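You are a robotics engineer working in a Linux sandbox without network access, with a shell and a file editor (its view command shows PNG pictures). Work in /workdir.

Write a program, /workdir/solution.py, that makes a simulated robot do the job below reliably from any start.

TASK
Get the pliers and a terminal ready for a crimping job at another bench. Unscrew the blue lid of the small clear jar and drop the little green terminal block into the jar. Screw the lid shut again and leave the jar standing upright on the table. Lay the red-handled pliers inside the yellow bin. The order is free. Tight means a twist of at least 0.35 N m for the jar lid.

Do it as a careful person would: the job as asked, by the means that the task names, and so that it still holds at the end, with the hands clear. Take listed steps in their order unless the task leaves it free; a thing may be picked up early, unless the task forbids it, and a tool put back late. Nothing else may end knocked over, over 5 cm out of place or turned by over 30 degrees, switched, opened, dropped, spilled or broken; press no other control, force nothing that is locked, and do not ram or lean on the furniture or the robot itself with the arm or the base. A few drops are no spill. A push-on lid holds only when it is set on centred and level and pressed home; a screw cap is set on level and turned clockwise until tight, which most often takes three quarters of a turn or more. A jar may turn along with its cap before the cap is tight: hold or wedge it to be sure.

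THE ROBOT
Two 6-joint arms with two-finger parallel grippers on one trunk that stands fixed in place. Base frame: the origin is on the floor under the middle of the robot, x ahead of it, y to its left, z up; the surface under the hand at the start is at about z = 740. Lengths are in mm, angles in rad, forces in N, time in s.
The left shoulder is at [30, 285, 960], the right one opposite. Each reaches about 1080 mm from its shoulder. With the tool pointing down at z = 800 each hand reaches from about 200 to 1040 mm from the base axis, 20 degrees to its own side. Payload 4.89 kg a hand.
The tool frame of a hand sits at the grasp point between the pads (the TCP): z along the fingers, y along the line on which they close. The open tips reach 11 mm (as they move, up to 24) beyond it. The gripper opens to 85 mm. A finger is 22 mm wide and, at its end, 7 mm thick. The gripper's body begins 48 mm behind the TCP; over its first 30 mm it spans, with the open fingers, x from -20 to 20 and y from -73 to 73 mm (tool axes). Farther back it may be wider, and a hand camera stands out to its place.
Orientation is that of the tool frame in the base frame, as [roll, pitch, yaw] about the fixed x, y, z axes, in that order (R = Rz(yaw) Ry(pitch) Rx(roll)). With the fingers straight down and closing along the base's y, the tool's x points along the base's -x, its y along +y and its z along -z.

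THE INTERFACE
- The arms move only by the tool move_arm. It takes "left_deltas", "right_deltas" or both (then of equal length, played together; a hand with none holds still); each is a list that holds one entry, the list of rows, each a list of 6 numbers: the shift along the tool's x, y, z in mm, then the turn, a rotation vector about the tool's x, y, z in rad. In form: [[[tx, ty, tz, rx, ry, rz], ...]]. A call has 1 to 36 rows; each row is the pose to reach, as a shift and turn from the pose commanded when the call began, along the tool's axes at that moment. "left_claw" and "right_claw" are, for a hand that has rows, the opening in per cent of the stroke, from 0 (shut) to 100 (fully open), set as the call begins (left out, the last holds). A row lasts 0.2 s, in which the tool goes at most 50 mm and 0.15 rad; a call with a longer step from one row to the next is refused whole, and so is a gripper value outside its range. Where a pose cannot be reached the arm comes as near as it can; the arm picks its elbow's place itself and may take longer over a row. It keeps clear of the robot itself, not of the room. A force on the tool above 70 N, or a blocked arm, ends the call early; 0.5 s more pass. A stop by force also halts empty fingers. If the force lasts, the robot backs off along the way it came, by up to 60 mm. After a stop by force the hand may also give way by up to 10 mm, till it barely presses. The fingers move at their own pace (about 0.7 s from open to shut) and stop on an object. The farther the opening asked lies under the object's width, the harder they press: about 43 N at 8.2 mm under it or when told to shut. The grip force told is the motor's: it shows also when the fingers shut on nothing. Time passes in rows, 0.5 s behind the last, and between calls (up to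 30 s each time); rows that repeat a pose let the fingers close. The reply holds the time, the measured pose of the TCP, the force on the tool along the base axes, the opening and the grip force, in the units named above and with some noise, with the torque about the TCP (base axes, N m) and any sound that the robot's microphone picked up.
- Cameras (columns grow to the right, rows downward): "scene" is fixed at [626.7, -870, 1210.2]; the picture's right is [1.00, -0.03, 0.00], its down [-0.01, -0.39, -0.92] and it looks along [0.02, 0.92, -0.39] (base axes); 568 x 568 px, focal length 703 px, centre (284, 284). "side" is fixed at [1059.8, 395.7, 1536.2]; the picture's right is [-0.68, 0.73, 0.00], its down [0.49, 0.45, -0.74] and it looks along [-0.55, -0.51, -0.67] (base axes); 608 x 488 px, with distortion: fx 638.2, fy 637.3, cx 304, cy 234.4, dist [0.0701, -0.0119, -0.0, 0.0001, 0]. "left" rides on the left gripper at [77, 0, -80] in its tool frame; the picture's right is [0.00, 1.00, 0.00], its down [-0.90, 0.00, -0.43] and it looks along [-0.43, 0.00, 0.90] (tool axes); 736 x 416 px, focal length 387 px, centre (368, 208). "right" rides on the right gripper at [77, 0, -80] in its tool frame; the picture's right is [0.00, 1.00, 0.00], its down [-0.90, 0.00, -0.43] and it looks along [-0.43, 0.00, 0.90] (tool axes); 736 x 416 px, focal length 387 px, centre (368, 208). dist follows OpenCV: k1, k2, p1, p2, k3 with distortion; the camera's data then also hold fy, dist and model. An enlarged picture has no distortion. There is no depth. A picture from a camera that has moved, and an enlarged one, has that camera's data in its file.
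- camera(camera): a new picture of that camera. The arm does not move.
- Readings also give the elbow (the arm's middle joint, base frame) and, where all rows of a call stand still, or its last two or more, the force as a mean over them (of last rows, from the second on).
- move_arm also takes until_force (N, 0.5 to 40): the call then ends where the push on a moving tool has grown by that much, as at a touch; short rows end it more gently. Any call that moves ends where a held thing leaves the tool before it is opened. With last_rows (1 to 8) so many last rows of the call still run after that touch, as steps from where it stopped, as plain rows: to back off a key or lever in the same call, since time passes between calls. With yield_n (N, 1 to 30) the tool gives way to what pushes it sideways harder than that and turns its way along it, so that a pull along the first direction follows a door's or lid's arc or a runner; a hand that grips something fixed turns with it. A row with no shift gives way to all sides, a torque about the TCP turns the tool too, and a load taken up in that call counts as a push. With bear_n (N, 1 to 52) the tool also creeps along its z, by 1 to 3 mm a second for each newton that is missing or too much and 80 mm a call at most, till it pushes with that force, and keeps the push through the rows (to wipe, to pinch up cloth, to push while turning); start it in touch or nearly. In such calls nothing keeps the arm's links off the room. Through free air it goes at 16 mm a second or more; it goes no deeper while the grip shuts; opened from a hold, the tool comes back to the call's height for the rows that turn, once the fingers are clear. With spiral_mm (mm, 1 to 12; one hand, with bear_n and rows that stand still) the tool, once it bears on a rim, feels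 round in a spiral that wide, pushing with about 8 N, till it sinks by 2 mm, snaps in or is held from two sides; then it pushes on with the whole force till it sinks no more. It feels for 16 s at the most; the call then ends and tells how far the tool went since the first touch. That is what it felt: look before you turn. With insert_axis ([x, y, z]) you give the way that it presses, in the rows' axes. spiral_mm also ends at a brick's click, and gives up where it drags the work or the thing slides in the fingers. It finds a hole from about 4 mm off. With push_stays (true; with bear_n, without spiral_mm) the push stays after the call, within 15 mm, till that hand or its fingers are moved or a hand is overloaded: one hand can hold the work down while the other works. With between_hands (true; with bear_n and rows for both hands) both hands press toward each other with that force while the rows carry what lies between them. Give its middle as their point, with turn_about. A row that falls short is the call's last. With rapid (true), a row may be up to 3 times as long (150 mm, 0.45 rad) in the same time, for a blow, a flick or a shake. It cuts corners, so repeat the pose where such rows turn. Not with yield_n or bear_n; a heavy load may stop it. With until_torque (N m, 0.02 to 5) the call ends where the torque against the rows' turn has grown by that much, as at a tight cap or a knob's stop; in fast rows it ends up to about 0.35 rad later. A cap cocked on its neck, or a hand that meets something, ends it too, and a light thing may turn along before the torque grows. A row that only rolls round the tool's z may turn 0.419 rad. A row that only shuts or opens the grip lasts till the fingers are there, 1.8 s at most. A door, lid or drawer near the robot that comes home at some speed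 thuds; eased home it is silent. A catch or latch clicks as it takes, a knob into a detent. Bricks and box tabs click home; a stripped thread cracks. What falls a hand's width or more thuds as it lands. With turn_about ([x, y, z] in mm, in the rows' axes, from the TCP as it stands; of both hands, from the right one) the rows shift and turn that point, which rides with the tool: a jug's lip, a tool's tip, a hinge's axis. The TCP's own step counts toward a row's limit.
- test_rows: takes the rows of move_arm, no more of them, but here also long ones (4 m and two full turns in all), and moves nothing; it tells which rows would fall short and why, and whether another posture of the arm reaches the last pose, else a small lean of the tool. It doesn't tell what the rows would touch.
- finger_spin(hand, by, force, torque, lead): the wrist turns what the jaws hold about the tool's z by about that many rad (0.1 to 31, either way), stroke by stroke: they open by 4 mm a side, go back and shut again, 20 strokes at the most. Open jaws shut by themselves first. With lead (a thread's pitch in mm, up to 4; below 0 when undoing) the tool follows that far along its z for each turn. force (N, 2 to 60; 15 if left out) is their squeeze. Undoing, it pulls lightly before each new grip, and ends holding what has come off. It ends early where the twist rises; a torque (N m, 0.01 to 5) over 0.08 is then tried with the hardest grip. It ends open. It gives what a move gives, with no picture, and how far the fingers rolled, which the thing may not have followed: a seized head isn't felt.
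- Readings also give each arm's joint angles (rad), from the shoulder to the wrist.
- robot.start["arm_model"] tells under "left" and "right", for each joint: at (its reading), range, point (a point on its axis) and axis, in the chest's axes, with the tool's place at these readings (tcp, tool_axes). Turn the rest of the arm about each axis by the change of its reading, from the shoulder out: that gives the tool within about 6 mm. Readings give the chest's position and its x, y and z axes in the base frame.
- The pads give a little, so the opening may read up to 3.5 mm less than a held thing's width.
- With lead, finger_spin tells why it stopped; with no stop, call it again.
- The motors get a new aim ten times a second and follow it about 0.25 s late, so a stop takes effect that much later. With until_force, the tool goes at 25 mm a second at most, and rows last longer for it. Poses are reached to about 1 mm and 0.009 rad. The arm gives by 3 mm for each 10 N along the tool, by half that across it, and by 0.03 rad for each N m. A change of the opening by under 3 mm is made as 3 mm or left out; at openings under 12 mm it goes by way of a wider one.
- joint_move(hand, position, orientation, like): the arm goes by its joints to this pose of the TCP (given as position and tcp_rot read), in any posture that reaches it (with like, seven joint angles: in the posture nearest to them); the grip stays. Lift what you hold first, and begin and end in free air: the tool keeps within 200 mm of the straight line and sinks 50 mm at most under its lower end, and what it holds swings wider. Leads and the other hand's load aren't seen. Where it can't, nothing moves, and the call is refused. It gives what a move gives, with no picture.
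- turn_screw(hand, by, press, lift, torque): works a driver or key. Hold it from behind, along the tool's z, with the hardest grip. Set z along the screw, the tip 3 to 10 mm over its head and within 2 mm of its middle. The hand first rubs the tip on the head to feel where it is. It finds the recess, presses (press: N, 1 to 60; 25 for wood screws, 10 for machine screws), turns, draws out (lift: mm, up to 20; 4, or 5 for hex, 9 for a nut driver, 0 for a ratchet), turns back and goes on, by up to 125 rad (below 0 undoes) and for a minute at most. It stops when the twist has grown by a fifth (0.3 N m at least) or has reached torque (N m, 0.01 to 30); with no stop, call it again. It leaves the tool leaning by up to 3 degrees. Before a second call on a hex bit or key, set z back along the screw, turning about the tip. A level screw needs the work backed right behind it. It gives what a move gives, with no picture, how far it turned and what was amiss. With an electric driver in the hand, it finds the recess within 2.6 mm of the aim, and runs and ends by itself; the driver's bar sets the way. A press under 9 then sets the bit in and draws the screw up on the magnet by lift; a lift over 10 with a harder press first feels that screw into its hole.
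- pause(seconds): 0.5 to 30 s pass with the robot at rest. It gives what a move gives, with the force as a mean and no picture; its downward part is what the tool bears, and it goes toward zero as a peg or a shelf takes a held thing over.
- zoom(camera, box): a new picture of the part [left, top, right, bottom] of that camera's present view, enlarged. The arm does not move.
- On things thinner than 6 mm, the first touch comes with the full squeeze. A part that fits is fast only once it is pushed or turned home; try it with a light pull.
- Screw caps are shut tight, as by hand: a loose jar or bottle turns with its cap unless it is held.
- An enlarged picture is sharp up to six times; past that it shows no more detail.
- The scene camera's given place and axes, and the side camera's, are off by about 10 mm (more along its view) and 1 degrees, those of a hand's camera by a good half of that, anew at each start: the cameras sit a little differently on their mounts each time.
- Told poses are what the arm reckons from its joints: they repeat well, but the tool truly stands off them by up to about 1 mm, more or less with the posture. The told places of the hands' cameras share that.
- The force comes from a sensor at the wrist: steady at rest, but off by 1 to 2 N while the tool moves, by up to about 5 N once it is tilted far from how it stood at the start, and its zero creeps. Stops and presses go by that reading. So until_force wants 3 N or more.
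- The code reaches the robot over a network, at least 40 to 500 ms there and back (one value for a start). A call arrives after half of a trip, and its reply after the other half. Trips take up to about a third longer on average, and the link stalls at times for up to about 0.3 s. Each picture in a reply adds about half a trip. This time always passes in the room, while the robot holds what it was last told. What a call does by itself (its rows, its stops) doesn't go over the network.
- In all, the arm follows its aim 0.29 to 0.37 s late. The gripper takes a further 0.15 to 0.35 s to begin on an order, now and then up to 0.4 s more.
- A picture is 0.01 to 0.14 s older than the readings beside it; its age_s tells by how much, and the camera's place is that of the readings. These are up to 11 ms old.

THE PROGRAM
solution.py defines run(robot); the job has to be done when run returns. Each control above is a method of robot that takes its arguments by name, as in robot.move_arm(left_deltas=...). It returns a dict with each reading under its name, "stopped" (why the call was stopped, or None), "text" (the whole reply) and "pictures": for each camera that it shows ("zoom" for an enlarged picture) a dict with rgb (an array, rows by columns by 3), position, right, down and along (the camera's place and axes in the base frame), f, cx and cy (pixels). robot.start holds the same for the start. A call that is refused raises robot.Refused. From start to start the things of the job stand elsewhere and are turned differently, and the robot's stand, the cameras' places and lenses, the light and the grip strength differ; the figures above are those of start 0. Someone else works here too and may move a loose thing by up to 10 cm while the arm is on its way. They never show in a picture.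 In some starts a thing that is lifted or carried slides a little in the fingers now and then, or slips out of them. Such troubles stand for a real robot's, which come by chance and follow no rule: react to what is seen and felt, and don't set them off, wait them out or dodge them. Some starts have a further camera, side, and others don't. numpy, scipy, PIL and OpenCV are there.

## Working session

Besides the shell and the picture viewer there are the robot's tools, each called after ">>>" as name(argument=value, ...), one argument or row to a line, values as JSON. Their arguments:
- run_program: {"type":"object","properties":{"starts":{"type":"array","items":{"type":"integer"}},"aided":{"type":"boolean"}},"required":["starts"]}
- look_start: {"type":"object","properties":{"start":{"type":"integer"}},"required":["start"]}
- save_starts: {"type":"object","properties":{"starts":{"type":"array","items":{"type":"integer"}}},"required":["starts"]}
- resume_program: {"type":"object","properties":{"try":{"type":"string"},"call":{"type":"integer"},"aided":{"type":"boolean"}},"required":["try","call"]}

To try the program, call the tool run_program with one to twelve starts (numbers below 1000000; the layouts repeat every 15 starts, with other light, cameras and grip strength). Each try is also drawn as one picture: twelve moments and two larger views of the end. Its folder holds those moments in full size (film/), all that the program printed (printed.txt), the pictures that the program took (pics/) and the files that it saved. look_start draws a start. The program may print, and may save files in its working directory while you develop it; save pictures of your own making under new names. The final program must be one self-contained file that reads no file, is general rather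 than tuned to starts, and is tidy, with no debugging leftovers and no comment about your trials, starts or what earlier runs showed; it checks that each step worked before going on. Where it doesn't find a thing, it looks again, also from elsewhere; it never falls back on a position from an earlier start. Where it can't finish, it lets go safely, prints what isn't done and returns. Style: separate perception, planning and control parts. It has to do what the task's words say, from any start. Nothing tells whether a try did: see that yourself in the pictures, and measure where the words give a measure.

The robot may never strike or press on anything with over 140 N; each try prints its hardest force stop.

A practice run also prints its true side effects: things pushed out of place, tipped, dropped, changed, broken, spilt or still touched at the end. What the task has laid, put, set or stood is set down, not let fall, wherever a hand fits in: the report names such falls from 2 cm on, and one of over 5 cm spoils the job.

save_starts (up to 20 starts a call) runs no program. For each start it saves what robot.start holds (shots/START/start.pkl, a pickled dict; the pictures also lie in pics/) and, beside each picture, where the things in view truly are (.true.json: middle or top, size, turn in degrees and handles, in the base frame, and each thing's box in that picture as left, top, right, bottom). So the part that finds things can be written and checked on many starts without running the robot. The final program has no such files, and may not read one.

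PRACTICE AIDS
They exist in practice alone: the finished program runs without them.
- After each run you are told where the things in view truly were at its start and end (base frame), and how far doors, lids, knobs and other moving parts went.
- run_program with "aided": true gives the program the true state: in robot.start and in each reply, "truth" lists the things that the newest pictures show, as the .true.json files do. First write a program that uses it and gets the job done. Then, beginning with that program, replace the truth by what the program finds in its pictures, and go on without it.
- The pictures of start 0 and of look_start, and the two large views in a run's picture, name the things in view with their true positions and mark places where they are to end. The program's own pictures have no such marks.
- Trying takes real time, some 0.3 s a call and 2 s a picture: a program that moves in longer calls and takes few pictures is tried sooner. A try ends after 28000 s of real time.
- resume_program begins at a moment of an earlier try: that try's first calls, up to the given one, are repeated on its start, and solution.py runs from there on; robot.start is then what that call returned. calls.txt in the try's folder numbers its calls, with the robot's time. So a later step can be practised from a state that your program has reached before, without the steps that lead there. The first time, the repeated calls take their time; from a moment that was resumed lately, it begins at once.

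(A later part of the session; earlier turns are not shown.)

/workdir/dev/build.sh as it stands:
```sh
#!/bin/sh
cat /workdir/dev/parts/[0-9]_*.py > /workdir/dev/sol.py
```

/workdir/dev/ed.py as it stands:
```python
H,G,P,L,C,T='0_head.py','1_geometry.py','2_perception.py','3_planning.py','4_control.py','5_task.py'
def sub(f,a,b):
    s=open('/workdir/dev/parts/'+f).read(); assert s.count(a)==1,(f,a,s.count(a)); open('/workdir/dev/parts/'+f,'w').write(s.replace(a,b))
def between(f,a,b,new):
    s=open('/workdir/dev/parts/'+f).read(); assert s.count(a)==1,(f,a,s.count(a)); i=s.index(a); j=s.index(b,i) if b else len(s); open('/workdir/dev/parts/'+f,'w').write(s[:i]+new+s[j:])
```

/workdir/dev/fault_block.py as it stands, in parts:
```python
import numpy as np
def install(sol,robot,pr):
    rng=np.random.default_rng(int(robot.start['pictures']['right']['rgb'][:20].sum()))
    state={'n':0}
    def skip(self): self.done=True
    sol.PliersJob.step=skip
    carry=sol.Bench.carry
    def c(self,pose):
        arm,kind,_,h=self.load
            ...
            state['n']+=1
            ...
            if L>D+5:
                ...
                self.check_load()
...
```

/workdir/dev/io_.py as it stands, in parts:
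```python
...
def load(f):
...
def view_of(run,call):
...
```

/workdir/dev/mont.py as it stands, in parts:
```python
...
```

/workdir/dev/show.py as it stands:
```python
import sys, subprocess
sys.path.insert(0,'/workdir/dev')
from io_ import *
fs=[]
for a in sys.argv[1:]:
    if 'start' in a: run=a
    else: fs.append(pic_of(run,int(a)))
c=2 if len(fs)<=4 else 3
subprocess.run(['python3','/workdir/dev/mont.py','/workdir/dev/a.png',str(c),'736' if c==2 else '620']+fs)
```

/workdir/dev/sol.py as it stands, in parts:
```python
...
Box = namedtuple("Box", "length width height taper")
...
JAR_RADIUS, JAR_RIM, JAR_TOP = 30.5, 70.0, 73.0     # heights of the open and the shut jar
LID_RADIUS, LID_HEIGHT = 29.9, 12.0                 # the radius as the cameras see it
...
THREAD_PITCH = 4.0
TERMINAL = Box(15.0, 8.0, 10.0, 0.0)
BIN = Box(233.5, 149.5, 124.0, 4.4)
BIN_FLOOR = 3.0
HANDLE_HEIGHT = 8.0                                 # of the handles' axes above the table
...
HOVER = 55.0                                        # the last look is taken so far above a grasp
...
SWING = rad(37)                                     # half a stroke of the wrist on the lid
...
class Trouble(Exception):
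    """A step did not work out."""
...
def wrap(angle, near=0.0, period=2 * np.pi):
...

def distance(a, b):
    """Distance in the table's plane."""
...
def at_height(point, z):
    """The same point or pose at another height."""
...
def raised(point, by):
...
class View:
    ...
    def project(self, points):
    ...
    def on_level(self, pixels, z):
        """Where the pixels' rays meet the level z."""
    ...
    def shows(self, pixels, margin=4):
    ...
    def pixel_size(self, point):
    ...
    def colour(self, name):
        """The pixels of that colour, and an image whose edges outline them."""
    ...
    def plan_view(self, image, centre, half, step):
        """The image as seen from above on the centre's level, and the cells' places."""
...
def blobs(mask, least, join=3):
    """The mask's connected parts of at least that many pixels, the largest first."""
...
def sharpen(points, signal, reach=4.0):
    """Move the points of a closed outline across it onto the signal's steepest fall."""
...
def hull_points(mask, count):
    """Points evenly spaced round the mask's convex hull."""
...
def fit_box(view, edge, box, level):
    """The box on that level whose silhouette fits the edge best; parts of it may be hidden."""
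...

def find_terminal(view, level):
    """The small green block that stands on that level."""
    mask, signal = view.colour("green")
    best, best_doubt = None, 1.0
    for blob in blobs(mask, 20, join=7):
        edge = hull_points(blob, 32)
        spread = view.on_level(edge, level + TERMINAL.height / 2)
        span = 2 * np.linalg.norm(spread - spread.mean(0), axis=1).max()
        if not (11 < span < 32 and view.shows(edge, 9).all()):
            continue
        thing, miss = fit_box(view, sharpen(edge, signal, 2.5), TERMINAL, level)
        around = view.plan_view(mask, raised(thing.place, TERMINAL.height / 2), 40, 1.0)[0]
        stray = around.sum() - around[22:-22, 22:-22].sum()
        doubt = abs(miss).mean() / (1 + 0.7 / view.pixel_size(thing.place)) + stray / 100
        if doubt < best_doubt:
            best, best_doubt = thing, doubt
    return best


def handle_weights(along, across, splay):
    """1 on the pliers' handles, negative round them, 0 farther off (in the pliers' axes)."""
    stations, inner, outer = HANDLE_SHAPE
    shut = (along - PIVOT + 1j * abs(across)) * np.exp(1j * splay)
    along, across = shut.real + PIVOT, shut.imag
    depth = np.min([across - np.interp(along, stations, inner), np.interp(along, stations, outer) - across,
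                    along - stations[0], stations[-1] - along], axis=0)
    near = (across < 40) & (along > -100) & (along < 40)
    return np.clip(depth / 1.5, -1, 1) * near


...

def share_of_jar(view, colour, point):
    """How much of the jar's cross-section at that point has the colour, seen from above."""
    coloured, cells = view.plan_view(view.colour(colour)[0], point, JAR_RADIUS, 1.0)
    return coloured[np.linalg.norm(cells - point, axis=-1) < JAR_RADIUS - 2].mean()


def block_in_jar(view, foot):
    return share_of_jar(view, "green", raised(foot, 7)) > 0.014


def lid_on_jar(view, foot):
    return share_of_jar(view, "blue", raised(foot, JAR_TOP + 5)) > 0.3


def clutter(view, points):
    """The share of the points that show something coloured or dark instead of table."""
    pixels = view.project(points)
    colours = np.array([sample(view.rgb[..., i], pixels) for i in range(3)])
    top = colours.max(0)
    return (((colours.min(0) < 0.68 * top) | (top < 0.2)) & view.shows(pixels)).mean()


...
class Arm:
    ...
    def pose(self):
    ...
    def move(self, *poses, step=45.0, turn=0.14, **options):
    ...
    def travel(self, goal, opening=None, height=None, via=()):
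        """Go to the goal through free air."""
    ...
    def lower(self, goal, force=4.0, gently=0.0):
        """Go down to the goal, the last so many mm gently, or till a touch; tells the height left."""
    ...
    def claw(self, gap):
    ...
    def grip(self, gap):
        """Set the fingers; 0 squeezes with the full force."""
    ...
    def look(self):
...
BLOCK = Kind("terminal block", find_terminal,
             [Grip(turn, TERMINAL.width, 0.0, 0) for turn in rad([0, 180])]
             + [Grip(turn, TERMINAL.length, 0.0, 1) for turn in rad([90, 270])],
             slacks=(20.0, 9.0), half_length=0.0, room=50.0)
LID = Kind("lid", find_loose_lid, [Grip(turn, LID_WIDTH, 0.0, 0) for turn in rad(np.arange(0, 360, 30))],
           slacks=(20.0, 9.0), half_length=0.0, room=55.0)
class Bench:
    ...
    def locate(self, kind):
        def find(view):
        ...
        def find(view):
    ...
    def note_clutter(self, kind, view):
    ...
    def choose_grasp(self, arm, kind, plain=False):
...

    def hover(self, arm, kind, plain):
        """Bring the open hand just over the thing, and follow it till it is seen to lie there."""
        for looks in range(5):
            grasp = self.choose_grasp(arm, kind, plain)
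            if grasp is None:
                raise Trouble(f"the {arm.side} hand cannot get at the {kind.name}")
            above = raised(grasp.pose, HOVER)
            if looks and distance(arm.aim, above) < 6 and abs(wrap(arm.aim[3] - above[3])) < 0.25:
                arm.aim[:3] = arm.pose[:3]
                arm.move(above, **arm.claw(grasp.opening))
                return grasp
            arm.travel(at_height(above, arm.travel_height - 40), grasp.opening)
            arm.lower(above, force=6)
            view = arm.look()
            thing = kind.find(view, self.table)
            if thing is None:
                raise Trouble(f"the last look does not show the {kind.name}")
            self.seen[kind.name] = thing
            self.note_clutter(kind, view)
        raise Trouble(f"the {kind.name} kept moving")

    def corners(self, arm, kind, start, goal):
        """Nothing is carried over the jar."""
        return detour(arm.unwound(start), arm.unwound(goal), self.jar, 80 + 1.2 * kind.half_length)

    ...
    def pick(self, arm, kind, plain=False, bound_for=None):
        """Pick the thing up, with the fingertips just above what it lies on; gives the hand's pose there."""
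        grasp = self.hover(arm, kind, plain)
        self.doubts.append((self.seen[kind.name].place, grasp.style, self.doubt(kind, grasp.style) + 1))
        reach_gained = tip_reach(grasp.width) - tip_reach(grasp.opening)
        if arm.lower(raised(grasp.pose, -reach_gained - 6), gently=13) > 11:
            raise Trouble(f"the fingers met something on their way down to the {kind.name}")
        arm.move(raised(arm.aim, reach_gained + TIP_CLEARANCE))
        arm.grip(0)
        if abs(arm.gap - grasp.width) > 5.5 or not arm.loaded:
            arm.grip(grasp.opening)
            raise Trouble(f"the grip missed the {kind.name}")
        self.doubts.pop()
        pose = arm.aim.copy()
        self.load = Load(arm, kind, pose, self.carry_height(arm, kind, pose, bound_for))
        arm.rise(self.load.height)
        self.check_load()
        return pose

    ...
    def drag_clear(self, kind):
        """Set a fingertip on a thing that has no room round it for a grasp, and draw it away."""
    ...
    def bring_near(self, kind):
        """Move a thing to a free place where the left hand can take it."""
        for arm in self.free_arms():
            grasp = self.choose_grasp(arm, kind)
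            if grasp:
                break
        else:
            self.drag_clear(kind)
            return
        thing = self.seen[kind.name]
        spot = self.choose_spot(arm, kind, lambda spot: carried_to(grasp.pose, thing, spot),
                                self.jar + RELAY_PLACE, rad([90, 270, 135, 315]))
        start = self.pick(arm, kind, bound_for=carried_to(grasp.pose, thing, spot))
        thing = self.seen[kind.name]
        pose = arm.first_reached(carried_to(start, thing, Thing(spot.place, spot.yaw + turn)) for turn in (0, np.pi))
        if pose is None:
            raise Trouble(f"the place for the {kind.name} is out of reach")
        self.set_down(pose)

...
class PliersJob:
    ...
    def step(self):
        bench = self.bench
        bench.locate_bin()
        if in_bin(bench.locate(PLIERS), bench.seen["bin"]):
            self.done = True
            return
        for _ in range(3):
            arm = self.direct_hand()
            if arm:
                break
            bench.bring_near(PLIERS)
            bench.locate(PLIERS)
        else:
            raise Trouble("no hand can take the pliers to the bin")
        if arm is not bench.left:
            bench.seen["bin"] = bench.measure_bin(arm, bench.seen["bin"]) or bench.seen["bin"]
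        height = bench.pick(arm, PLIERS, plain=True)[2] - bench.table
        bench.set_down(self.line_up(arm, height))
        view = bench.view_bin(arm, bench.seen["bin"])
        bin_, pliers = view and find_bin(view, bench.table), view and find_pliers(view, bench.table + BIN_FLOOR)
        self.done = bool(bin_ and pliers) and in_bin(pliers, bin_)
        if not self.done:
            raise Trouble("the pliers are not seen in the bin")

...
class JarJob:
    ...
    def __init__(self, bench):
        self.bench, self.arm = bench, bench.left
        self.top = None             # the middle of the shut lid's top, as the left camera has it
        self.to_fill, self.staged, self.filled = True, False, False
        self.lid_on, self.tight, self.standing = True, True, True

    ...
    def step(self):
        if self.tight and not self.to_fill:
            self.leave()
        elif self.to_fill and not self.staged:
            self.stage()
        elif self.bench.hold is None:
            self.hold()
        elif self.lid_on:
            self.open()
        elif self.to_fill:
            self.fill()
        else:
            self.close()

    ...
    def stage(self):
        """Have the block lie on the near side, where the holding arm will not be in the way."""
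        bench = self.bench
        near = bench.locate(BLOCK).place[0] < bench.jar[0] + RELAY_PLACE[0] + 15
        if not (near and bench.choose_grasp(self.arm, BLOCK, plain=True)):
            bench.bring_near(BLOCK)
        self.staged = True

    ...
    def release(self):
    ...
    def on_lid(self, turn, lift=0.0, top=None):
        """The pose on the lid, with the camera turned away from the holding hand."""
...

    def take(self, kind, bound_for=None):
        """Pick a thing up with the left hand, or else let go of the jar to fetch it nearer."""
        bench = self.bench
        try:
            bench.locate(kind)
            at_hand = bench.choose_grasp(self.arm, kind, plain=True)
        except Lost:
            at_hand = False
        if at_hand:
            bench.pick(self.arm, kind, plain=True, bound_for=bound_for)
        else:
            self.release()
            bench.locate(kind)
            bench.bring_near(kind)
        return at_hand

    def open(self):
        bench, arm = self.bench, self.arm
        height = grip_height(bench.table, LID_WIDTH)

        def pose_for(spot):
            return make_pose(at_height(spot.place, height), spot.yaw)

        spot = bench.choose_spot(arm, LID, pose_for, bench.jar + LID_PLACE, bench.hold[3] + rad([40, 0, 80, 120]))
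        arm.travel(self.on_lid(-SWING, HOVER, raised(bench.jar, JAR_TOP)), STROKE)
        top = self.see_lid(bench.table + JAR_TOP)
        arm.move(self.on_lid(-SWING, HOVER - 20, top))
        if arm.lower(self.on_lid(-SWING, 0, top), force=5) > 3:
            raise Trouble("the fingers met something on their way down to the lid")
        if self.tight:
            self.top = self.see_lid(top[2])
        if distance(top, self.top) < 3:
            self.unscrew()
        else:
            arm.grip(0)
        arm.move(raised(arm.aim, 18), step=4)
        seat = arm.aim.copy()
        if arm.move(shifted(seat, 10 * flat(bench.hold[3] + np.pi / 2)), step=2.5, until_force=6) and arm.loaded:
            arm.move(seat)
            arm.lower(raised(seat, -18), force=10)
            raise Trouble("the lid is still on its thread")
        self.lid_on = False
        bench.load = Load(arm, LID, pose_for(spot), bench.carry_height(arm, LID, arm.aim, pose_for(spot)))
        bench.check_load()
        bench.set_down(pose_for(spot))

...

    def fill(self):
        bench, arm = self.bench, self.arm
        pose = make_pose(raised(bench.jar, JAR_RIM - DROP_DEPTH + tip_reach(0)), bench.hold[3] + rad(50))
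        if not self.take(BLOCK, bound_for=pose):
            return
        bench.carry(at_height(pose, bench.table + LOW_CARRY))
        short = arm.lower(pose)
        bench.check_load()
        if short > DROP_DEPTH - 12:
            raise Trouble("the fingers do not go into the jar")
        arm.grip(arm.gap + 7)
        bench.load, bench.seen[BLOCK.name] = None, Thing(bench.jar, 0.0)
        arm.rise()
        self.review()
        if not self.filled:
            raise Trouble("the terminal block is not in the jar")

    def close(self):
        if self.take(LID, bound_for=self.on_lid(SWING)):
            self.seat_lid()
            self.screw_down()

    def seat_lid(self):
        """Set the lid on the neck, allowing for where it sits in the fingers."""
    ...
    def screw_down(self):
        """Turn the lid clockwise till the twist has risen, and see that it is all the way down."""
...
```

```bash
cd /workdir/dev; cp sol.py sol_v3.py; cp -r parts parts_v3; python3 - <<'E'
from ed import *
sub(H,'''TERMINAL = Box(15.0, 8.0, 10.0, 0.0)
''','''TERMINAL = Box(15.0, 8.0, 10.0, 0.0)
TERMINAL_ON_SIDE, TERMINAL_ON_END = Box(15.0, 10.0, 8.0, 0.0), Box(10.0, 8.0, 15.0, 0.0)
''')
between(P,'def find_terminal(','def handle_weights','''def share_of_disc(view, colour, middle, radius):
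    """How much of a level disc the picture shows in that colour."""
    coloured, cells = view.plan_view(view.colour(colour)[0], middle, radius, 1.0)
    return coloured[np.linalg.norm(cells - middle, axis=-1) < radius].mean()


def find_terminal(view, table):
    """The small green block, however it has come to lie, on the table or on the loose lid."""
    mask, signal = view.colour("green")
    best, best_doubt = None, 1.0
    for blob in blobs(mask, 20, join=7):
        edge = hull_points(blob, 32)
        spread = view.on_level(edge, table + TERMINAL.height / 2)
        span = 2 * np.linalg.norm(spread - spread.mean(0), axis=1).max()
        if not (11 < span < 32 and view.shows(edge, 9).all()):
            continue
        around = view.plan_view(mask, spread.mean(0), 40, 1.0)[0]
        stray = around.sum() - around[22:-22, 22:-22].sum()
        level = table + LID_HEIGHT * (share_of_disc(view, "blue", spread.mean(0), 18) > 0.45)
        for box, rarity in ((TERMINAL, 1.0), (TERMINAL_ON_SIDE, 1.2), (TERMINAL_ON_END, 1.4)):
            thing, miss = fit_box(view, sharpen(edge, signal, 2.5), box, level)
            doubt = rarity * abs(miss).mean() / (1 + 0.7 / view.pixel_size(thing.place)) + stray / 100
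            if doubt < best_doubt:
                best, best_doubt = thing, doubt
    return best


''')
between(P,'def share_of_jar(','def clutter(','''def block_in_jar(view, foot):
    return share_of_disc(view, "green", raised(foot, 7), JAR_RADIUS - 2) > 0.014


def lid_on_jar(view, foot):
    return share_of_disc(view, "blue", raised(foot, JAR_TOP + 5), JAR_RADIUS - 2) > 0.3


''')
E
./build.sh; cat > t_block.py <<'E'
import pickle,sys,time,numpy as np
from io_ import *
import sol, sol_v3
D=pickle.load(open('ds_block.pkl','rb')); seen=set(); R=[]
for run,call,who,(c,yaw,tilt),table in D:
    if c[2]>770: continue
    v=view_of(run,call)
    key=(run,tuple(c),tuple(np.round(v.origin/8)))
    if key in seen: continue
    seen.add(key)
    px=v.project(c)
    if not v.shows(px,15): continue
    row=[]
    for m in (sol_v3,sol):
        t0=time.time(); t=m.find_terminal(v,table); dt=time.time()-t0
        row.append((np.nan,np.nan,np.nan,dt) if t is None else (sol.distance(t.place,c),abs(np.degrees(sol.wrap(t.yaw-np.radians(yaw),0,np.pi))),t.place[2]-table,dt))
    R.append((run,call,'hover' in who,round(c[2]),tilt,row))
pickle.dump(R,open('r_block.pkl','wb'))
for z,tilt in sorted({(r[3],r[4]) for r in R}):
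  for hov in (True,False):
    S=[r for r in R if (r[3],r[4],r[2])==(z,tilt,hov)]
    if not S: continue
    for k in (0,1):
        a=np.array([r[5][k] for r in S])
        print(z,tilt,'hover' if hov else 'far  ','old' if k==0 else 'new',len(S),'none',np.isnan(a[:,0]).sum(),'err med/max %.1f %.1f'%(np.nanmedian(a[:,0]),np.nanmax(a[:,0])),'yaw med/max %.0f %.0f'%(np.nanmedian(a[:,1]),np.nanmax(a[:,1])),'n>15:',(a[:,1]>15).sum(),'onlid',(a[:,2]>5).sum(),'t %.2f'%a[:,3].mean())
E
python3 t_block.py
```

```text
744 90.0 hover old 11 none 0 err med/max 0.9 4.5 yaw med/max 6 87 n>15: 1 onlid 0 t 0.11
744 90.0 hover new 11 none 0 err med/max 0.7 1.9 yaw med/max 1 89 n>15: 2 onlid 0 t 0.35
744 90.0 far   old 15 none 0 err med/max 0.7 2.0 yaw med/max 0 5 n>15: 0 onlid 0 t 0.12
744 90.0 far   new 15 none 0 err med/max 0.7 2.1 yaw med/max 0 2 n>15: 0 onlid 0 t 0.39
745 0.0 hover old 46 none 0 err med/max 1.0 2.5 yaw med/max 0 4 n>15: 0 onlid 0 t 0.12
745 0.0 hover new 46 none 0 err med/max 1.0 2.5 yaw med/max 0 4 n>15: 0 onlid 0 t 0.38
745 0.0 far   old 55 none 0 err med/max 1.1 4.3 yaw med/max 1 23 n>15: 2 onlid 0 t 0.11
745 0.0 far   new 55 none 0 err med/max 1.1 4.3 yaw med/max 1 23 n>15: 2 onlid 0 t 0.38
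745 180.0 hover old 1 none 0 err med/max 0.5 0.5 yaw med/max 0 0 n>15: 0 onlid 0 t 0.18
745 180.0 hover new 1 none 0 err med/max 0.5 0.5 yaw med/max 0 0 n>15: 0 onlid 0 t 0.39
745 180.0 far   old 2 none 0 err med/max 1.0 1.1 yaw med/max 3 3 n>15: 0 onlid 0 t 0.08
745 180.0 far   new 2 none 0 err med/max 1.0 1.1 yaw med/max 3 3 n>15: 0 onlid 0 t 0.33
748 90.0 hover old 6 none 2 err med/max 3.0 3.3 yaw med/max 88 89 n>15: 4 onlid 0 t 0.08
748 90.0 hover new 6 none 2 err med/max 0.2 0.6 yaw med/max 88 90 n>15: 4 onlid 0 t 0.25
748 90.0 far   old 9 none 1 err med/max 2.9 3.1 yaw med/max 74 88 n>15: 6 onlid 0 t 0.11
748 90.0 far   new 9 none 1 err med/max 0.3 3.0 yaw med/max 78 90 n>15: 7 onlid 0 t 0.30
756 90.0 hover old 7 none 0 err med/max 5.2 5.8 yaw med/max 9 10 n>15: 0 onlid 0 t 0.11
756 90.0 hover new 7 none 0 err med/max 0.5 0.7 yaw med/max 0 2 n>15: 0 onlid 7 t 0.32
756 90.0 far   old 4 none 0 err med/max 1.0 6.4 yaw med/max 1 2 n>15: 0 onlid 0 t 0.15
756 90.0 far   new 4 none 0 err med/max 0.6 1.5 yaw med/max 1 1 n>15: 0 onlid 4 t 0.44
```

```bash
cd /workdir/dev; python3 - <<'E'
import pickle,numpy as np
R=pickle.load(open('r_block.pkl','rb'))
print([(r[0],r[1]) for r in R if np.isnan(r[5][1][0])])
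E
python3 show.py 023_start1022 188 172 184 179
```

```text
[('023_start1022', 172), ('023_start1022', 188), ('023_start1022', 212)]
```

View /workdir/dev/a.png

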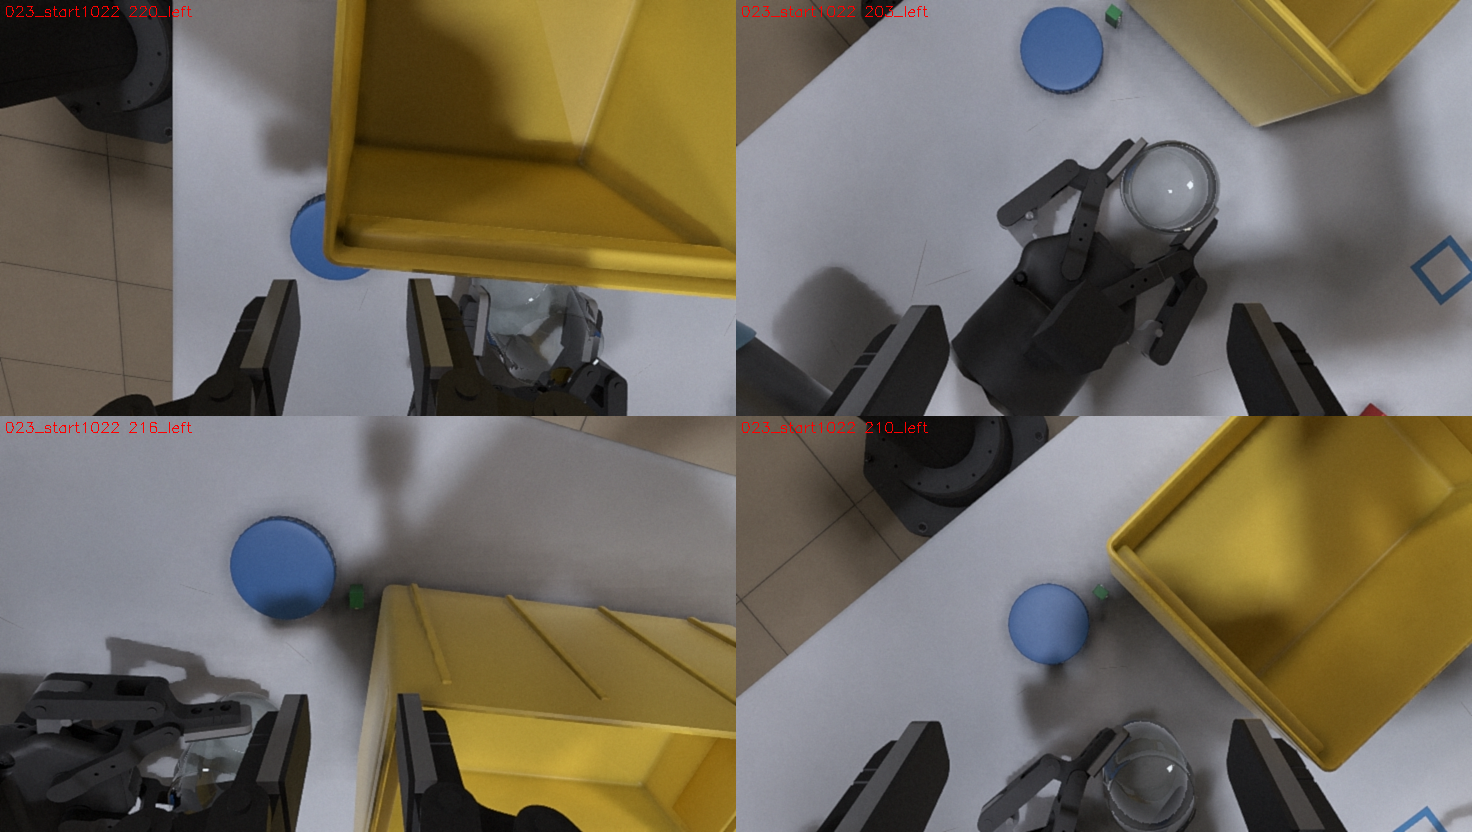

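```bash
cd /workdir/dev; python3 - <<'E'
from ed import *
between(T,'    def hover(self, arm, kind, plain):','    def corners(self','''    def failure(self, kind, grasp, what):
        """The trouble to raise for a grasp that has failed, which is then distrusted at this place."""
        self.doubts.append((self.seen[kind.name].place, grasp.style, self.doubt(kind, grasp.style) + 1))
        return Trouble(f"{what} the {kind.name}")

    def hover(self, arm, kind, plain):
        """Bring the open hand just over the thing, and follow it till it is seen to lie there."""
        for looks in range(6):
            grasp = self.choose_grasp(arm, kind, plain)
            if grasp is None:
                raise Trouble(f"the {arm.side} hand cannot get at the {kind.name}")
            above = raised(grasp.pose, HOVER)
            steady = looks > 0 and distance(arm.aim, above) < 6
            if steady and abs(wrap(arm.aim[3] - above[3])) < 0.25:
                arm.aim[:3] = arm.pose[:3]
                arm.move(above, **arm.claw(grasp.opening))
                return grasp
            arm.travel(at_height(above, arm.travel_height - 40), grasp.opening)
            if arm.lower(above, force=6) > 5:
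                raise self.failure(kind, grasp, "the hand met something above")
            if steady and looks > 2:
                return grasp
            view = arm.look()
            thing = kind.find(view, self.table)
            if thing is None:
                raise self.failure(kind, grasp, "the last look does not show")
            self.seen[kind.name] = thing
            self.note_clutter(kind, view)
        raise Trouble(f"the {kind.name} kept moving")

''')
sub(T,'''        self.doubts.append((self.seen[kind.name].place, grasp.style, self.doubt(kind, grasp.style) + 1))
        reach_gained''','''        reach_gained''')
sub(T,'''raise Trouble(f"the fingers met something on their way down to the {kind.name}")''','''raise self.failure(kind, grasp, "the fingers met something on their way down to")''')
sub(T,'''        if abs(arm.gap - grasp.width) > 5.5 or not arm.loaded:
            arm.grip(grasp.opening)
            raise Trouble(f"the grip missed the {kind.name}")
        self.doubts.pop()
''','''        if abs(arm.gap - grasp.width) > 8 or not arm.loaded:
            arm.grip(grasp.opening)
            raise self.failure(kind, grasp, "the grip missed")
''')
sub(T,'''            if grasp:
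                break
        else:
            self.drag_clear(kind)
''','''            if grasp and self.doubt(kind, grasp.style) < 1:
                break
        else:
            self.doubts.clear()
            self.drag_clear(kind)
''')
sub(T,'''        elif self.to_fill and not self.staged:
            self.stage()''','''        elif self.tight and not self.staged:
            self.stage()''')
sub(T,'''        elif self.to_fill:
            self.fill()''','''        elif self.to_fill and self.staged:
            self.fill()''')
sub(T,'''        bench = self.bench
        near = bench.locate(BLOCK)''','''        bench = self.bench
        self.release()
        near = bench.locate(BLOCK)''')
between(T,'    def take(self, kind, bound_for=None):','    def open(self):','''    def at_hand(self, kind):
        """Whether the left hand can take the thing while the jar is being held."""
        try:
            self.bench.locate(kind)
        except Lost:
            return False
        return self.bench.choose_grasp(self.arm, kind, plain=True) is not None

''')
sub(T,'''    def fill(self):
        bench, arm = self.bench, self.arm
''','''    def fill(self):
        """Drop the block in; if it is not at hand, the jar has to be shut again and the block fetched."""
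        bench, arm = self.bench, self.arm
        self.staged = self.at_hand(BLOCK)
        if not self.staged:
            return
''')
sub(T,'''        if not self.take(BLOCK, bound_for=pose):
            return
''','''        bench.pick(arm, BLOCK, plain=True, bound_for=pose)
''')
sub(T,'''        if self.take(LID, bound_for=self.on_lid(SWING)):
            self.seat_lid()
            self.screw_down()
''','''        bench = self.bench
        if self.at_hand(LID):
            bench.pick(self.arm, LID, plain=True, bound_for=self.on_lid(SWING))
            self.seat_lid()
            self.screw_down()
        else:
            self.release()
            bench.locate(LID)
            bench.bring_near(LID)
''')
E
./build.sh; sed -e 's/def skip(self): self.done=True/def skip(self): self.bench.locate_bin(); self.done=True/' -i fault_block.py; cp fault_block.py fault.py; grep -n "def skip" fault.py; awk 'length>120' sol.py; cat /workdir/solution.py
```

```text
5:    def skip(self): self.bench.locate_bin(); self.done=True
import sys
sys.path.insert(0,'/workdir/dev')
from wrap import run
```

```bash
cd /workdir/dev; python3 - <<'E'
from ed import *
sub(T,'''        self.to_fill, self.staged, self.filled = True, False, False
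''','''        self.to_fill, self.staged, self.strayed, self.filled = True, False, False, False
''')
sub(T,'''        if not (near and bench.choose_grasp(self.arm, BLOCK, plain=True)):''','''        if self.strayed or not (near and bench.choose_grasp(self.arm, BLOCK, plain=True)):''')
sub(T,'''        self.staged = self.at_hand(BLOCK)
        if not self.staged:
            return
''','''        if not self.at_hand(BLOCK):
            self.staged, self.strayed = False, True
            return
''')
E
./build.sh; awk 'length>120' sol.py
```

```text
(no output)
```

>>> run_program(
  starts=[1016,1020,1021,1022,1024,1025,1026,1027],
  aided=true,
)

```text
start 1016: the program ran to its end; ended at 707 s after 389 calls; force stops 0; side effects: none; picture: runs/024_start1016/film.png
truly, at the start (base frame, mm): parts jar middle [650.0, -50.0, 775.0], turned -90.0 degrees; terminal block middle [701.0, -148.0, 745.0], turned -87.0 degrees; pliers middle [807.0, -315.0, 748.0], turned -94.0 degrees; parts bin middle [569.0, 300.0, 802.0], turned -134.0 degrees; jar lid middle [650.0, -50.0, 807.0], turned -90.0 degrees; claw boom middle [836.0, 188.0, 826.0], turned to -0.0 degrees (shut -25.0, open 50.0); claw finger middle [825.0, 96.0, 828.0], turned to 17.5 degrees (shut 0.0, open 35.0); stripboard middle [725.0, -295.0, 748.0], turned -84.0 degrees; claw turntable middle [841.0, 235.0, 815.0], turned to -0.0 degrees (shut -75.0, open 75.0)
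truly, at the end (base frame, mm): parts jar middle [650.0, -51.0, 775.0], turned -93.0 degrees; terminal block middle [651.0, -50.0, 748.0], turned -32.0 degrees; pliers middle [807.0, -315.0, 748.0], turned -94.0 degrees; parts bin middle [569.0, 300.0, 802.0], turned -134.0 degrees
truly, parts that move: claw boom turns from -25 (shut) to 50 (open) degrees: -0 at the start, -0 to -0 on the way, -0 at the end; claw finger turns from 0 (shut) to 35 (open) degrees: 17.5 at the start, 17.5 to 17.5 on the way, 17.5 at the end; claw turntable turns from -75 (shut) to 75 (open) degrees: -0 at the start, -0 to -0 on the way, -0 at the end; pan knob turns from -150 (shut) to 150 (open) degrees: 0 at the start, 0 to 0 on the way, 0 at the end; claw thumb turns from 0 (shut) to 35 (open) degrees: 17.5 at the start, 17.5 to 17.5 on the way, 17.5 at the end; claw wrist turns from -75 (shut) to 75 (open) degrees: 0 at the start, 0 to 0 on the way, 0 at the end
FAULT drop at 54 from the jar
Trouble: the terminal block slipped out of the fingers.
Trouble: the fingers met something on their way down to the terminal block.
Trouble: the fingers met something on their way down to the terminal block.
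FAULT drop at 42 from the jar
Trouble: the terminal block slipped out of the fingers.
Done: the pliers lie in the bin.
Done: the terminal block is in the jar.
Done: the lid is screwed tight.
Done: the jar stands upright.

start 1020: the program ran to its end; ended at 575 s after 339 calls; force stops 0; side effects: none; picture: runs/024_start1020/film.png
truly, at the start (base frame, mm): parts jar middle [650.0, 0.0, 775.0], turned -90.0 degrees; terminal block middle [755.0, -163.0, 745.0], turned 156.0 degrees; pliers middle [807.0, -266.0, 748.0], turned -94.0 degrees; parts bin middle [607.0, 185.0, 802.0], turned 95.0 degrees; jar lid middle [650.0, 0.0, 807.0], turned -90.0 degrees; stripboard middle [725.0, -245.0, 748.0], turned -84.0 degrees; claw finger middle [825.0, 146.0, 828.0], turned to 17.5 degrees (shut 0.0, open 35.0); claw boom middle [836.0, 238.0, 826.0], turned to -0.0 degrees (shut -25.0, open 50.0); claw wrist middle [839.0, 185.0, 815.0], turned to 0.0 degrees (shut -75.0, open 75.0)
truly, at the end (base frame, mm): parts jar middle [650.0, 0.0, 775.0], turned -92.0 degrees; terminal block middle [613.0, 4.0, 748.0], turned -36.0 degrees; pliers middle [807.0, -266.0, 748.0], turned -94.0 degrees; parts bin middle [607.0, 185.0, 802.0], turned 95.0 degrees
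truly, parts that move: claw finger turns from 0 (shut) to 35 (open) degrees: 17.5 at the start, 17.5 to 17.5 on the way, 17.5 at the end; claw boom turns from -25 (shut) to 50 (open) degrees: -0 at the start, -0 to -0 on the way, -0 at the end; claw wrist turns from -75 (shut) to 75 (open) degrees: 0 at the start, 0 to 0 on the way, 0 at the end; claw thumb turns from 0 (shut) to 35 (open) degrees: 17.5 at the start, 17.5 to 17.5 on the way, 17.5 at the end; claw turntable turns from -75 (shut) to 75 (open) degrees: -0 at the start, -0 to -0 on the way, -0 at the end; tilt knob turns from -150 (shut) to 150 (open) degrees: -50 at the start, -50 to -50 on the way, -50 at the end
FAULT drop at 52 from the jar
Trouble: the terminal block slipped out of the fingers.
Trouble: neither hand can get at the terminal block.
Trouble: neither hand can get at the terminal block.
Trouble: neither hand can get at the terminal block.
Trouble: neither hand can get at the terminal block.
Trouble: neither hand can get at the terminal block.
Trouble: neither hand can get at the terminal block.
Trouble: neither hand can get at the terminal block.
Trouble: neither hand can get at the terminal block.
Trouble: neither hand can get at the terminal block.
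Trouble: neither hand can get at the terminal block.
Trouble: neither hand can get at the terminal block.
Done: the pliers lie in the bin.
NOT DONE: the terminal block is in the jar.
Done: the lid is screwed tight.
Done: the jar stands upright.

start 1021: the program ran to its end; ended at 721 s after 384 calls; force stops 0; side effects: none; picture: runs/024_start1021/film.png
truly, at the start (base frame, mm): parts jar middle [650.0, 0.0, 775.0], turned -90.0 degrees; terminal block middle [717.0, -20.0, 745.0], turned 107.0 degrees; pliers middle [803.0, -170.0, 748.0], turned -88.0 degrees; parts bin middle [634.0, 219.0, 802.0], turned 22.0 degrees; jar lid middle [650.0, 0.0, 807.0], turned -90.0 degrees; claw finger middle [825.0, 146.0, 828.0], turned to 17.5 degrees (shut 0.0, open 35.0); claw boom middle [836.0, 238.0, 826.0], turned to -0.0 degrees (shut -25.0, open 50.0); claw wrist middle [839.0, 185.0, 815.0], turned to 0.0 degrees (shut -75.0, open 75.0); claw turntable middle [841.0, 285.0, 815.0], turned to -0.0 degrees (shut -75.0, open 75.0); claw thumb middle [865.0, 146.0, 828.0], turned to 17.5 degrees (shut 0.0, open 35.0)
truly, at the end (base frame, mm): parts jar middle [652.0, -2.0, 775.0], turned -95.0 degrees; terminal block middle [651.0, -2.0, 748.0], turned 146.0 degrees; pliers middle [803.0, -170.0, 748.0], turned -88.0 degrees; parts bin middle [634.0, 219.0, 802.0], turned 22.0 degrees
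truly, parts that move: claw finger turns from 0 (shut) to 35 (open) degrees: 17.5 at the start, 17.5 to 17.5 on the way, 17.5 at the end; claw boom turns from -25 (shut) to 50 (open) degrees: -0 at the start, -0 to -0 on the way, -0 at the end; claw wrist turns from -75 (shut) to 75 (open) degrees: 0 at the start, 0 to 0 on the way, 0 at the end; claw turntable turns from -75 (shut) to 75 (open) degrees: -0 at the start, -0 to -0 on the way, -0 at the end; claw thumb turns from 0 (shut) to 35 (open) degrees: 17.5 at the start, 17.5 to 17.5 on the way, 17.5 at the end
FAULT drop at 51 from the jar
Trouble: the terminal block slipped out of the fingers.
FAULT drop at 55 from the jar
Trouble: the terminal block slipped out of the fingers.
Trouble: the hand met something above the terminal block.
Done: the pliers lie in the bin.
Done: the terminal block is in the jar.
Done: the lid is screwed tight.
Done: the jar stands upright.

start 1022: the program ran to its end; ended at 628 s after 337 calls; force stops 0; side effects: none; picture: runs/024_start1022/film.png
truly, at the start (base frame, mm): parts jar middle [650.0, 0.0, 775.0], turned -90.0 degrees; terminal block middle [776.0, -152.0, 745.0], turned -15.0 degrees; pliers middle [763.0, -333.0, 748.0], turned 172.0 degrees; parts bin middle [580.0, 191.0, 802.0], turned -174.0 degrees; claw boom middle [836.0, 238.0, 826.0], turned to -0.0 degrees (shut -25.0, open 50.0); claw finger middle [825.0, 146.0, 828.0], turned to 17.5 degrees (shut 0.0, open 35.0); claw turntable middle [841.0, 285.0, 815.0], turned to -0.0 degrees (shut -75.0, open 75.0); jar lid middle [650.0, 0.0, 807.0], turned -90.0 degrees; claw wrist middle [839.0, 185.0, 815.0], turned to 0.0 degrees (shut -75.0, open 75.0); claw thumb middle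 [865.0, 146.0, 828.0], turned to 17.5 degrees (shut 0.0, open 35.0); stripboard middle [725.0, -245.0, 748.0], turned -84.0 degrees; servo claw rig middle [845.0, 285.0, 765.0], turned -90.0 degrees; servo lead rig plug middle [866.0, 337.0, 762.0], turned -90.0 degrees
truly, at the end (base frame, mm): parts jar middle [650.0, -1.0, 775.0], turned -91.0 degrees; terminal block middle [533.0, 55.0, 744.0], turned 87.0 degrees; pliers middle [763.0, -333.0, 748.0], turned 172.0 degrees; parts bin middle [581.0, 192.0, 802.0], turned -174.0 degrees
truly, parts that move: claw boom turns from -25 (shut) to 50 (open) degrees: -0 at the start, -0 to -0 on the way, -0 at the end; claw finger turns from 0 (shut) to 35 (open) degrees: 17.5 at the start, 17.5 to 17.5 on the way, 17.5 at the end; claw turntable turns from -75 (shut) to 75 (open) degrees: -0 at the start, -0 to -0 on the way, -0 at the end; claw wrist turns from -75 (shut) to 75 (open) degrees: 0 at the start, 0 to 0 on the way, 0 at the end; claw thumb turns from 0 (shut) to 35 (open) degrees: 17.5 at the start, 17.5 to 17.5 on the way, 17.5 at the end
FAULT drop at 61 from the jar
Trouble: the terminal block slipped out of the fingers.
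Trouble: the last look does not show the terminal block.
Trouble: the last look does not show the terminal block.
Trouble: neither hand can get at the terminal block.
Trouble: the last look does not show the terminal block.
Trouble: the last look does not show the terminal block.
Trouble: neither hand can get at the terminal block.
Trouble: the last look does not show the terminal block.
Trouble: the last look does not show the terminal block.
Trouble: neither hand can get at the terminal block.
Trouble: the last look does not show the terminal block.
Trouble: the last look does not show the terminal block.
Done: the pliers lie in the bin.
NOT DONE: the terminal block is in the jar.
Done: the lid is screwed tight.
Done: the jar stands upright.

start 1024: the program ran to its end; ended at 1066 s after 607 calls; force stops 0; side effects: none; picture: runs/024_start1024/film.png
truly, at the start (base frame, mm): parts jar middle [650.0, 50.0, 775.0], turned -90.0 degrees; terminal block middle [802.0, -74.0, 745.0], turned -71.0 degrees; pliers middle [702.0, -296.0, 748.0], turned 169.0 degrees; parts bin middle [617.0, 271.0, 802.0], turned -59.0 degrees; jar lid middle [650.0, 50.0, 807.0], turned -90.0 degrees; claw finger middle [825.0, 196.0, 828.0], turned to 17.5 degrees (shut 0.0, open 35.0); claw boom middle [836.0, 288.0, 826.0], turned to -0.0 degrees (shut -25.0, open 50.0); claw wrist middle [839.0, 235.0, 815.0], turned to 0.0 degrees (shut -75.0, open 75.0); claw thumb middle [865.0, 196.0, 828.0], turned to 17.5 degrees (shut 0.0, open 35.0); claw turntable middle [841.0, 335.0, 815.0], turned to -0.0 degrees (shut -75.0, open 75.0)
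truly, at the end (base frame, mm): parts jar middle [650.0, 48.0, 775.0], turned -95.0 degrees; terminal block middle [650.0, 48.0, 749.0], turned -31.0 degrees; pliers middle [702.0, -296.0, 748.0], turned 169.0 degrees; parts bin middle [617.0, 271.0, 802.0], turned -59.0 degrees
truly, parts that move: claw finger turns from 0 (shut) to 35 (open) degrees: 17.5 at the start, 17.5 to 17.5 on the way, 17.5 at the end; claw boom turns from -25 (shut) to 50 (open) degrees: -0 at the start, -0 to -0 on the way, -0 at the end; claw wrist turns from -75 (shut) to 75 (open) degrees: 0 at the start, 0 to 0 on the way, 0 at the end; claw thumb turns from 0 (shut) to 35 (open) degrees: 17.5 at the start, 17.5 to 17.5 on the way, 17.5 at the end; claw turntable turns from -75 (shut) to 75 (open) degrees: -0 at the start, -0 to -0 on the way, -0 at the end; tester slider slides from 0 (shut) to 10 (open) mm: -0 at the start, -0 to -0 on the way, -0 at the end
FAULT drop at 39 from the jar
Trouble: the terminal block slipped out of the fingers.
FAULT drop at 45 from the jar
Trouble: the terminal block slipped out of the fingers.
Done: the pliers lie in the bin.
Done: the terminal block is in the jar.
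Done: the lid is screwed tight.
Done: the jar stands upright.

start 1025: the program ran to its end; ended at 714 s after 478 calls; force stops 0; side effects: none; picture: runs/024_start1025/film.png
truly, at the start (base frame, mm): parts jar middle [650.0, 50.0, 775.0], turned -90.0 degrees; terminal block middle [715.0, -95.0, 745.0], turned -172.0 degrees; pliers middle [807.0, -215.0, 748.0], turned -94.0 degrees; parts bin middle [515.0, 339.0, 802.0], turned -108.0 degrees; claw boom middle [836.0, 288.0, 826.0], turned to -0.0 degrees (shut -25.0, open 50.0); claw turntable middle [841.0, 335.0, 815.0], turned to -0.0 degrees (shut -75.0, open 75.0); claw finger middle [825.0, 196.0, 828.0], turned to 17.5 degrees (shut 0.0, open 35.0); claw wrist middle [839.0, 235.0, 815.0], turned to 0.0 degrees (shut -75.0, open 75.0); jar lid middle [650.0, 50.0, 807.0], turned -90.0 degrees; claw thumb middle [865.0, 196.0, 828.0], turned to 17.5 degrees (shut 0.0, open 35.0)
truly, at the end (base frame, mm): parts jar middle [653.0, 48.0, 775.0], turned -95.0 degrees; terminal block middle [653.0, 48.0, 748.0], turned -31.0 degrees; pliers middle [807.0, -215.0, 748.0], turned -94.0 degrees; parts bin middle [515.0, 339.0, 802.0], turned -108.0 degrees
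truly, parts that move: claw boom turns from -25 (shut) to 50 (open) degrees: -0 at the start, -0 to -0 on the way, -0 at the end; claw turntable turns from -75 (shut) to 75 (open) degrees: -0 at the start, -0 to -0 on the way, -0 at the end; claw finger turns from 0 (shut) to 35 (open) degrees: 17.5 at the start, 17.5 to 17.5 on the way, 17.5 at the end; claw wrist turns from -75 (shut) to 75 (open) degrees: 0 at the start, 0 to 0 on the way, 0 at the end; claw thumb turns from 0 (shut) to 35 (open) degrees: 17.5 at the start, 17.5 to 17.5 on the way, 17.5 at the end; roll knob turns from -150 (shut) to 150 (open) degrees: -0 at the start, -0 to -0 on the way, -0 at the end; tester slider slides from 0 (shut) to 10 (open) mm: -0 at the start, -0 to -0 on the way, -0 at the end
Trouble: the terminal block slipped out of the fingers.
FAULT drop at 49 from the jar
Trouble: the terminal block slipped out of the fingers.
FAULT drop at 74 from the jar
Trouble: the terminal block slipped out of the fingers.
Done: the pliers lie in the bin.
Done: the terminal block is in the jar.
Done: the lid is screwed tight.
Done: the jar stands upright.

start 1026: the program ran to its end; ended at 706 s after 397 calls; force stops 0; side effects: none; picture: runs/024_start1026/film.png
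truly, at the start (base frame, mm): parts jar middle [700.0, 0.0, 775.0], turned -90.0 degrees; terminal block middle [856.0, -88.0, 745.0], turned -62.0 degrees; pliers middle [865.0, -168.0, 748.0], turned -176.0 degrees; parts bin middle [667.0, 190.0, 802.0], turned -74.0 degrees; jar lid middle [700.0, 0.0, 807.0], turned -90.0 degrees; stripboard middle [775.0, -245.0, 748.0], turned -84.0 degrees
truly, at the end (base frame, mm): parts jar middle [701.0, 0.0, 775.0], turned -93.0 degrees; terminal block middle [700.0, 0.0, 748.0], turned 54.0 degrees; pliers middle [865.0, -168.0, 748.0], turned -176.0 degrees; parts bin middle [667.0, 190.0, 802.0], turned -74.0 degrees
truly, parts that move: claw finger turns from 0 (shut) to 35 (open) degrees: 17.5 at the start, 17.5 to 17.5 on the way, 17.5 at the end; claw thumb turns from 0 (shut) to 35 (open) degrees: 17.5 at the start, 17.5 to 17.5 on the way, 17.5 at the end; claw wrist turns from -75 (shut) to 75 (open) degrees: 0 at the start, 0 to 0 on the way, 0 at the end; claw boom turns from -25 (shut) to 50 (open) degrees: -0 at the start, -0 to -0 on the way, -0 at the end; claw turntable turns from -75 (shut) to 75 (open) degrees: -0 at the start, -0 to -0 on the way, -0 at the end
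FAULT drop at 75 from the jar
Trouble: the terminal block slipped out of the fingers.
Trouble: the fingers met something on their way down to the terminal block.
Trouble: the fingers met something on their way down to the terminal block.
FAULT drop at 48 from the jar
Trouble: the terminal block slipped out of the fingers.
Done: the pliers lie in the bin.
Done: the terminal block is in the jar.
Done: the lid is screwed tight.
Done: the jar stands upright.

start 1027: the program ran to its end; ended at 530 s after 251 calls; force stops 0; side effects: none; picture: runs/024_start1027/film.png
truly, at the start (base frame, mm): parts jar middle [600.0, -50.0, 775.0], turned -90.0 degrees; terminal block middle [688.0, -203.0, 745.0], turned 149.0 degrees; pliers middle [530.0, -294.0, 748.0], turned 138.0 degrees; parts bin middle [520.0, 282.0, 802.0], turned -80.0 degrees; claw boom middle [786.0, 188.0, 826.0], turned to -0.0 degrees (shut -25.0, open 50.0); claw finger middle [775.0, 96.0, 828.0], turned to 17.5 degrees (shut 0.0, open 35.0); jar lid middle [600.0, -50.0, 807.0], turned -90.0 degrees; claw turntable middle [791.0, 235.0, 815.0], turned to -0.0 degrees (shut -75.0, open 75.0); claw wrist middle [789.0, 135.0, 815.0], turned to 0.0 degrees (shut -75.0, open 75.0); claw thumb middle [815.0, 96.0, 828.0], turned to 17.5 degrees (shut 0.0, open 35.0); stripboard middle [675.0, -295.0, 748.0], turned -84.0 degrees; servo claw rig middle [795.0, 235.0, 765.0], turned -90.0 degrees
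truly, at the end (base frame, mm): parts jar middle [600.0, -50.0, 775.0], turned -92.0 degrees; terminal block middle [599.0, -51.0, 748.0], turned 150.0 degrees; pliers middle [530.0, -294.0, 748.0], turned 138.0 degrees; parts bin middle [520.0, 282.0, 802.0], turned -80.0 degrees; tester slider middle [711.0, -557.0, 764.0], slid to -0.0 (shut 0.0, open 10.0); cell tester middle [695.0, -525.0, 755.0], turned -90.0 degrees
truly, parts that move: claw boom turns from -25 (shut) to 50 (open) degrees: -0 at the start, -0 to -0 on the way, -0 at the end; claw finger turns from 0 (shut) to 35 (open) degrees: 17.5 at the start, 17.5 to 17.5 on the way, 17.5 at the end; claw turntable turns from -75 (shut) to 75 (open) degrees: -0 at the start, -0 to -0 on the way, -0 at the end; claw wrist turns from -75 (shut) to 75 (open) degrees: 0 at the start, 0 to 0 on the way, 0 at the end; claw thumb turns from 0 (shut) to 35 (open) degrees: 17.5 at the start, 17.5 to 17.5 on the way, 17.5 at the end; pan knob turns from -150 (shut) to 150 (open) degrees: 0 at the start, 0 to 0 on the way, 0 at the end; roll knob turns from -150 (shut) to 150 (open) degrees: -0 at the start, -0 to -0 on the way, -0 at the end; tilt knob turns from -150 (shut) to 150 (open) degrees: -50 at the start, -50 to -50 on the way, -50 at the end
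FAULT drop at 51 from the jar
Trouble: the terminal block slipped out of the fingers.
FAULT drop at 60 from the jar
Trouble: the terminal block slipped out of the fingers.
Done: the pliers lie in the bin.
Done: the terminal block is in the jar.
Done: the lid is screwed tight.
Done: the jar stands upright.
```

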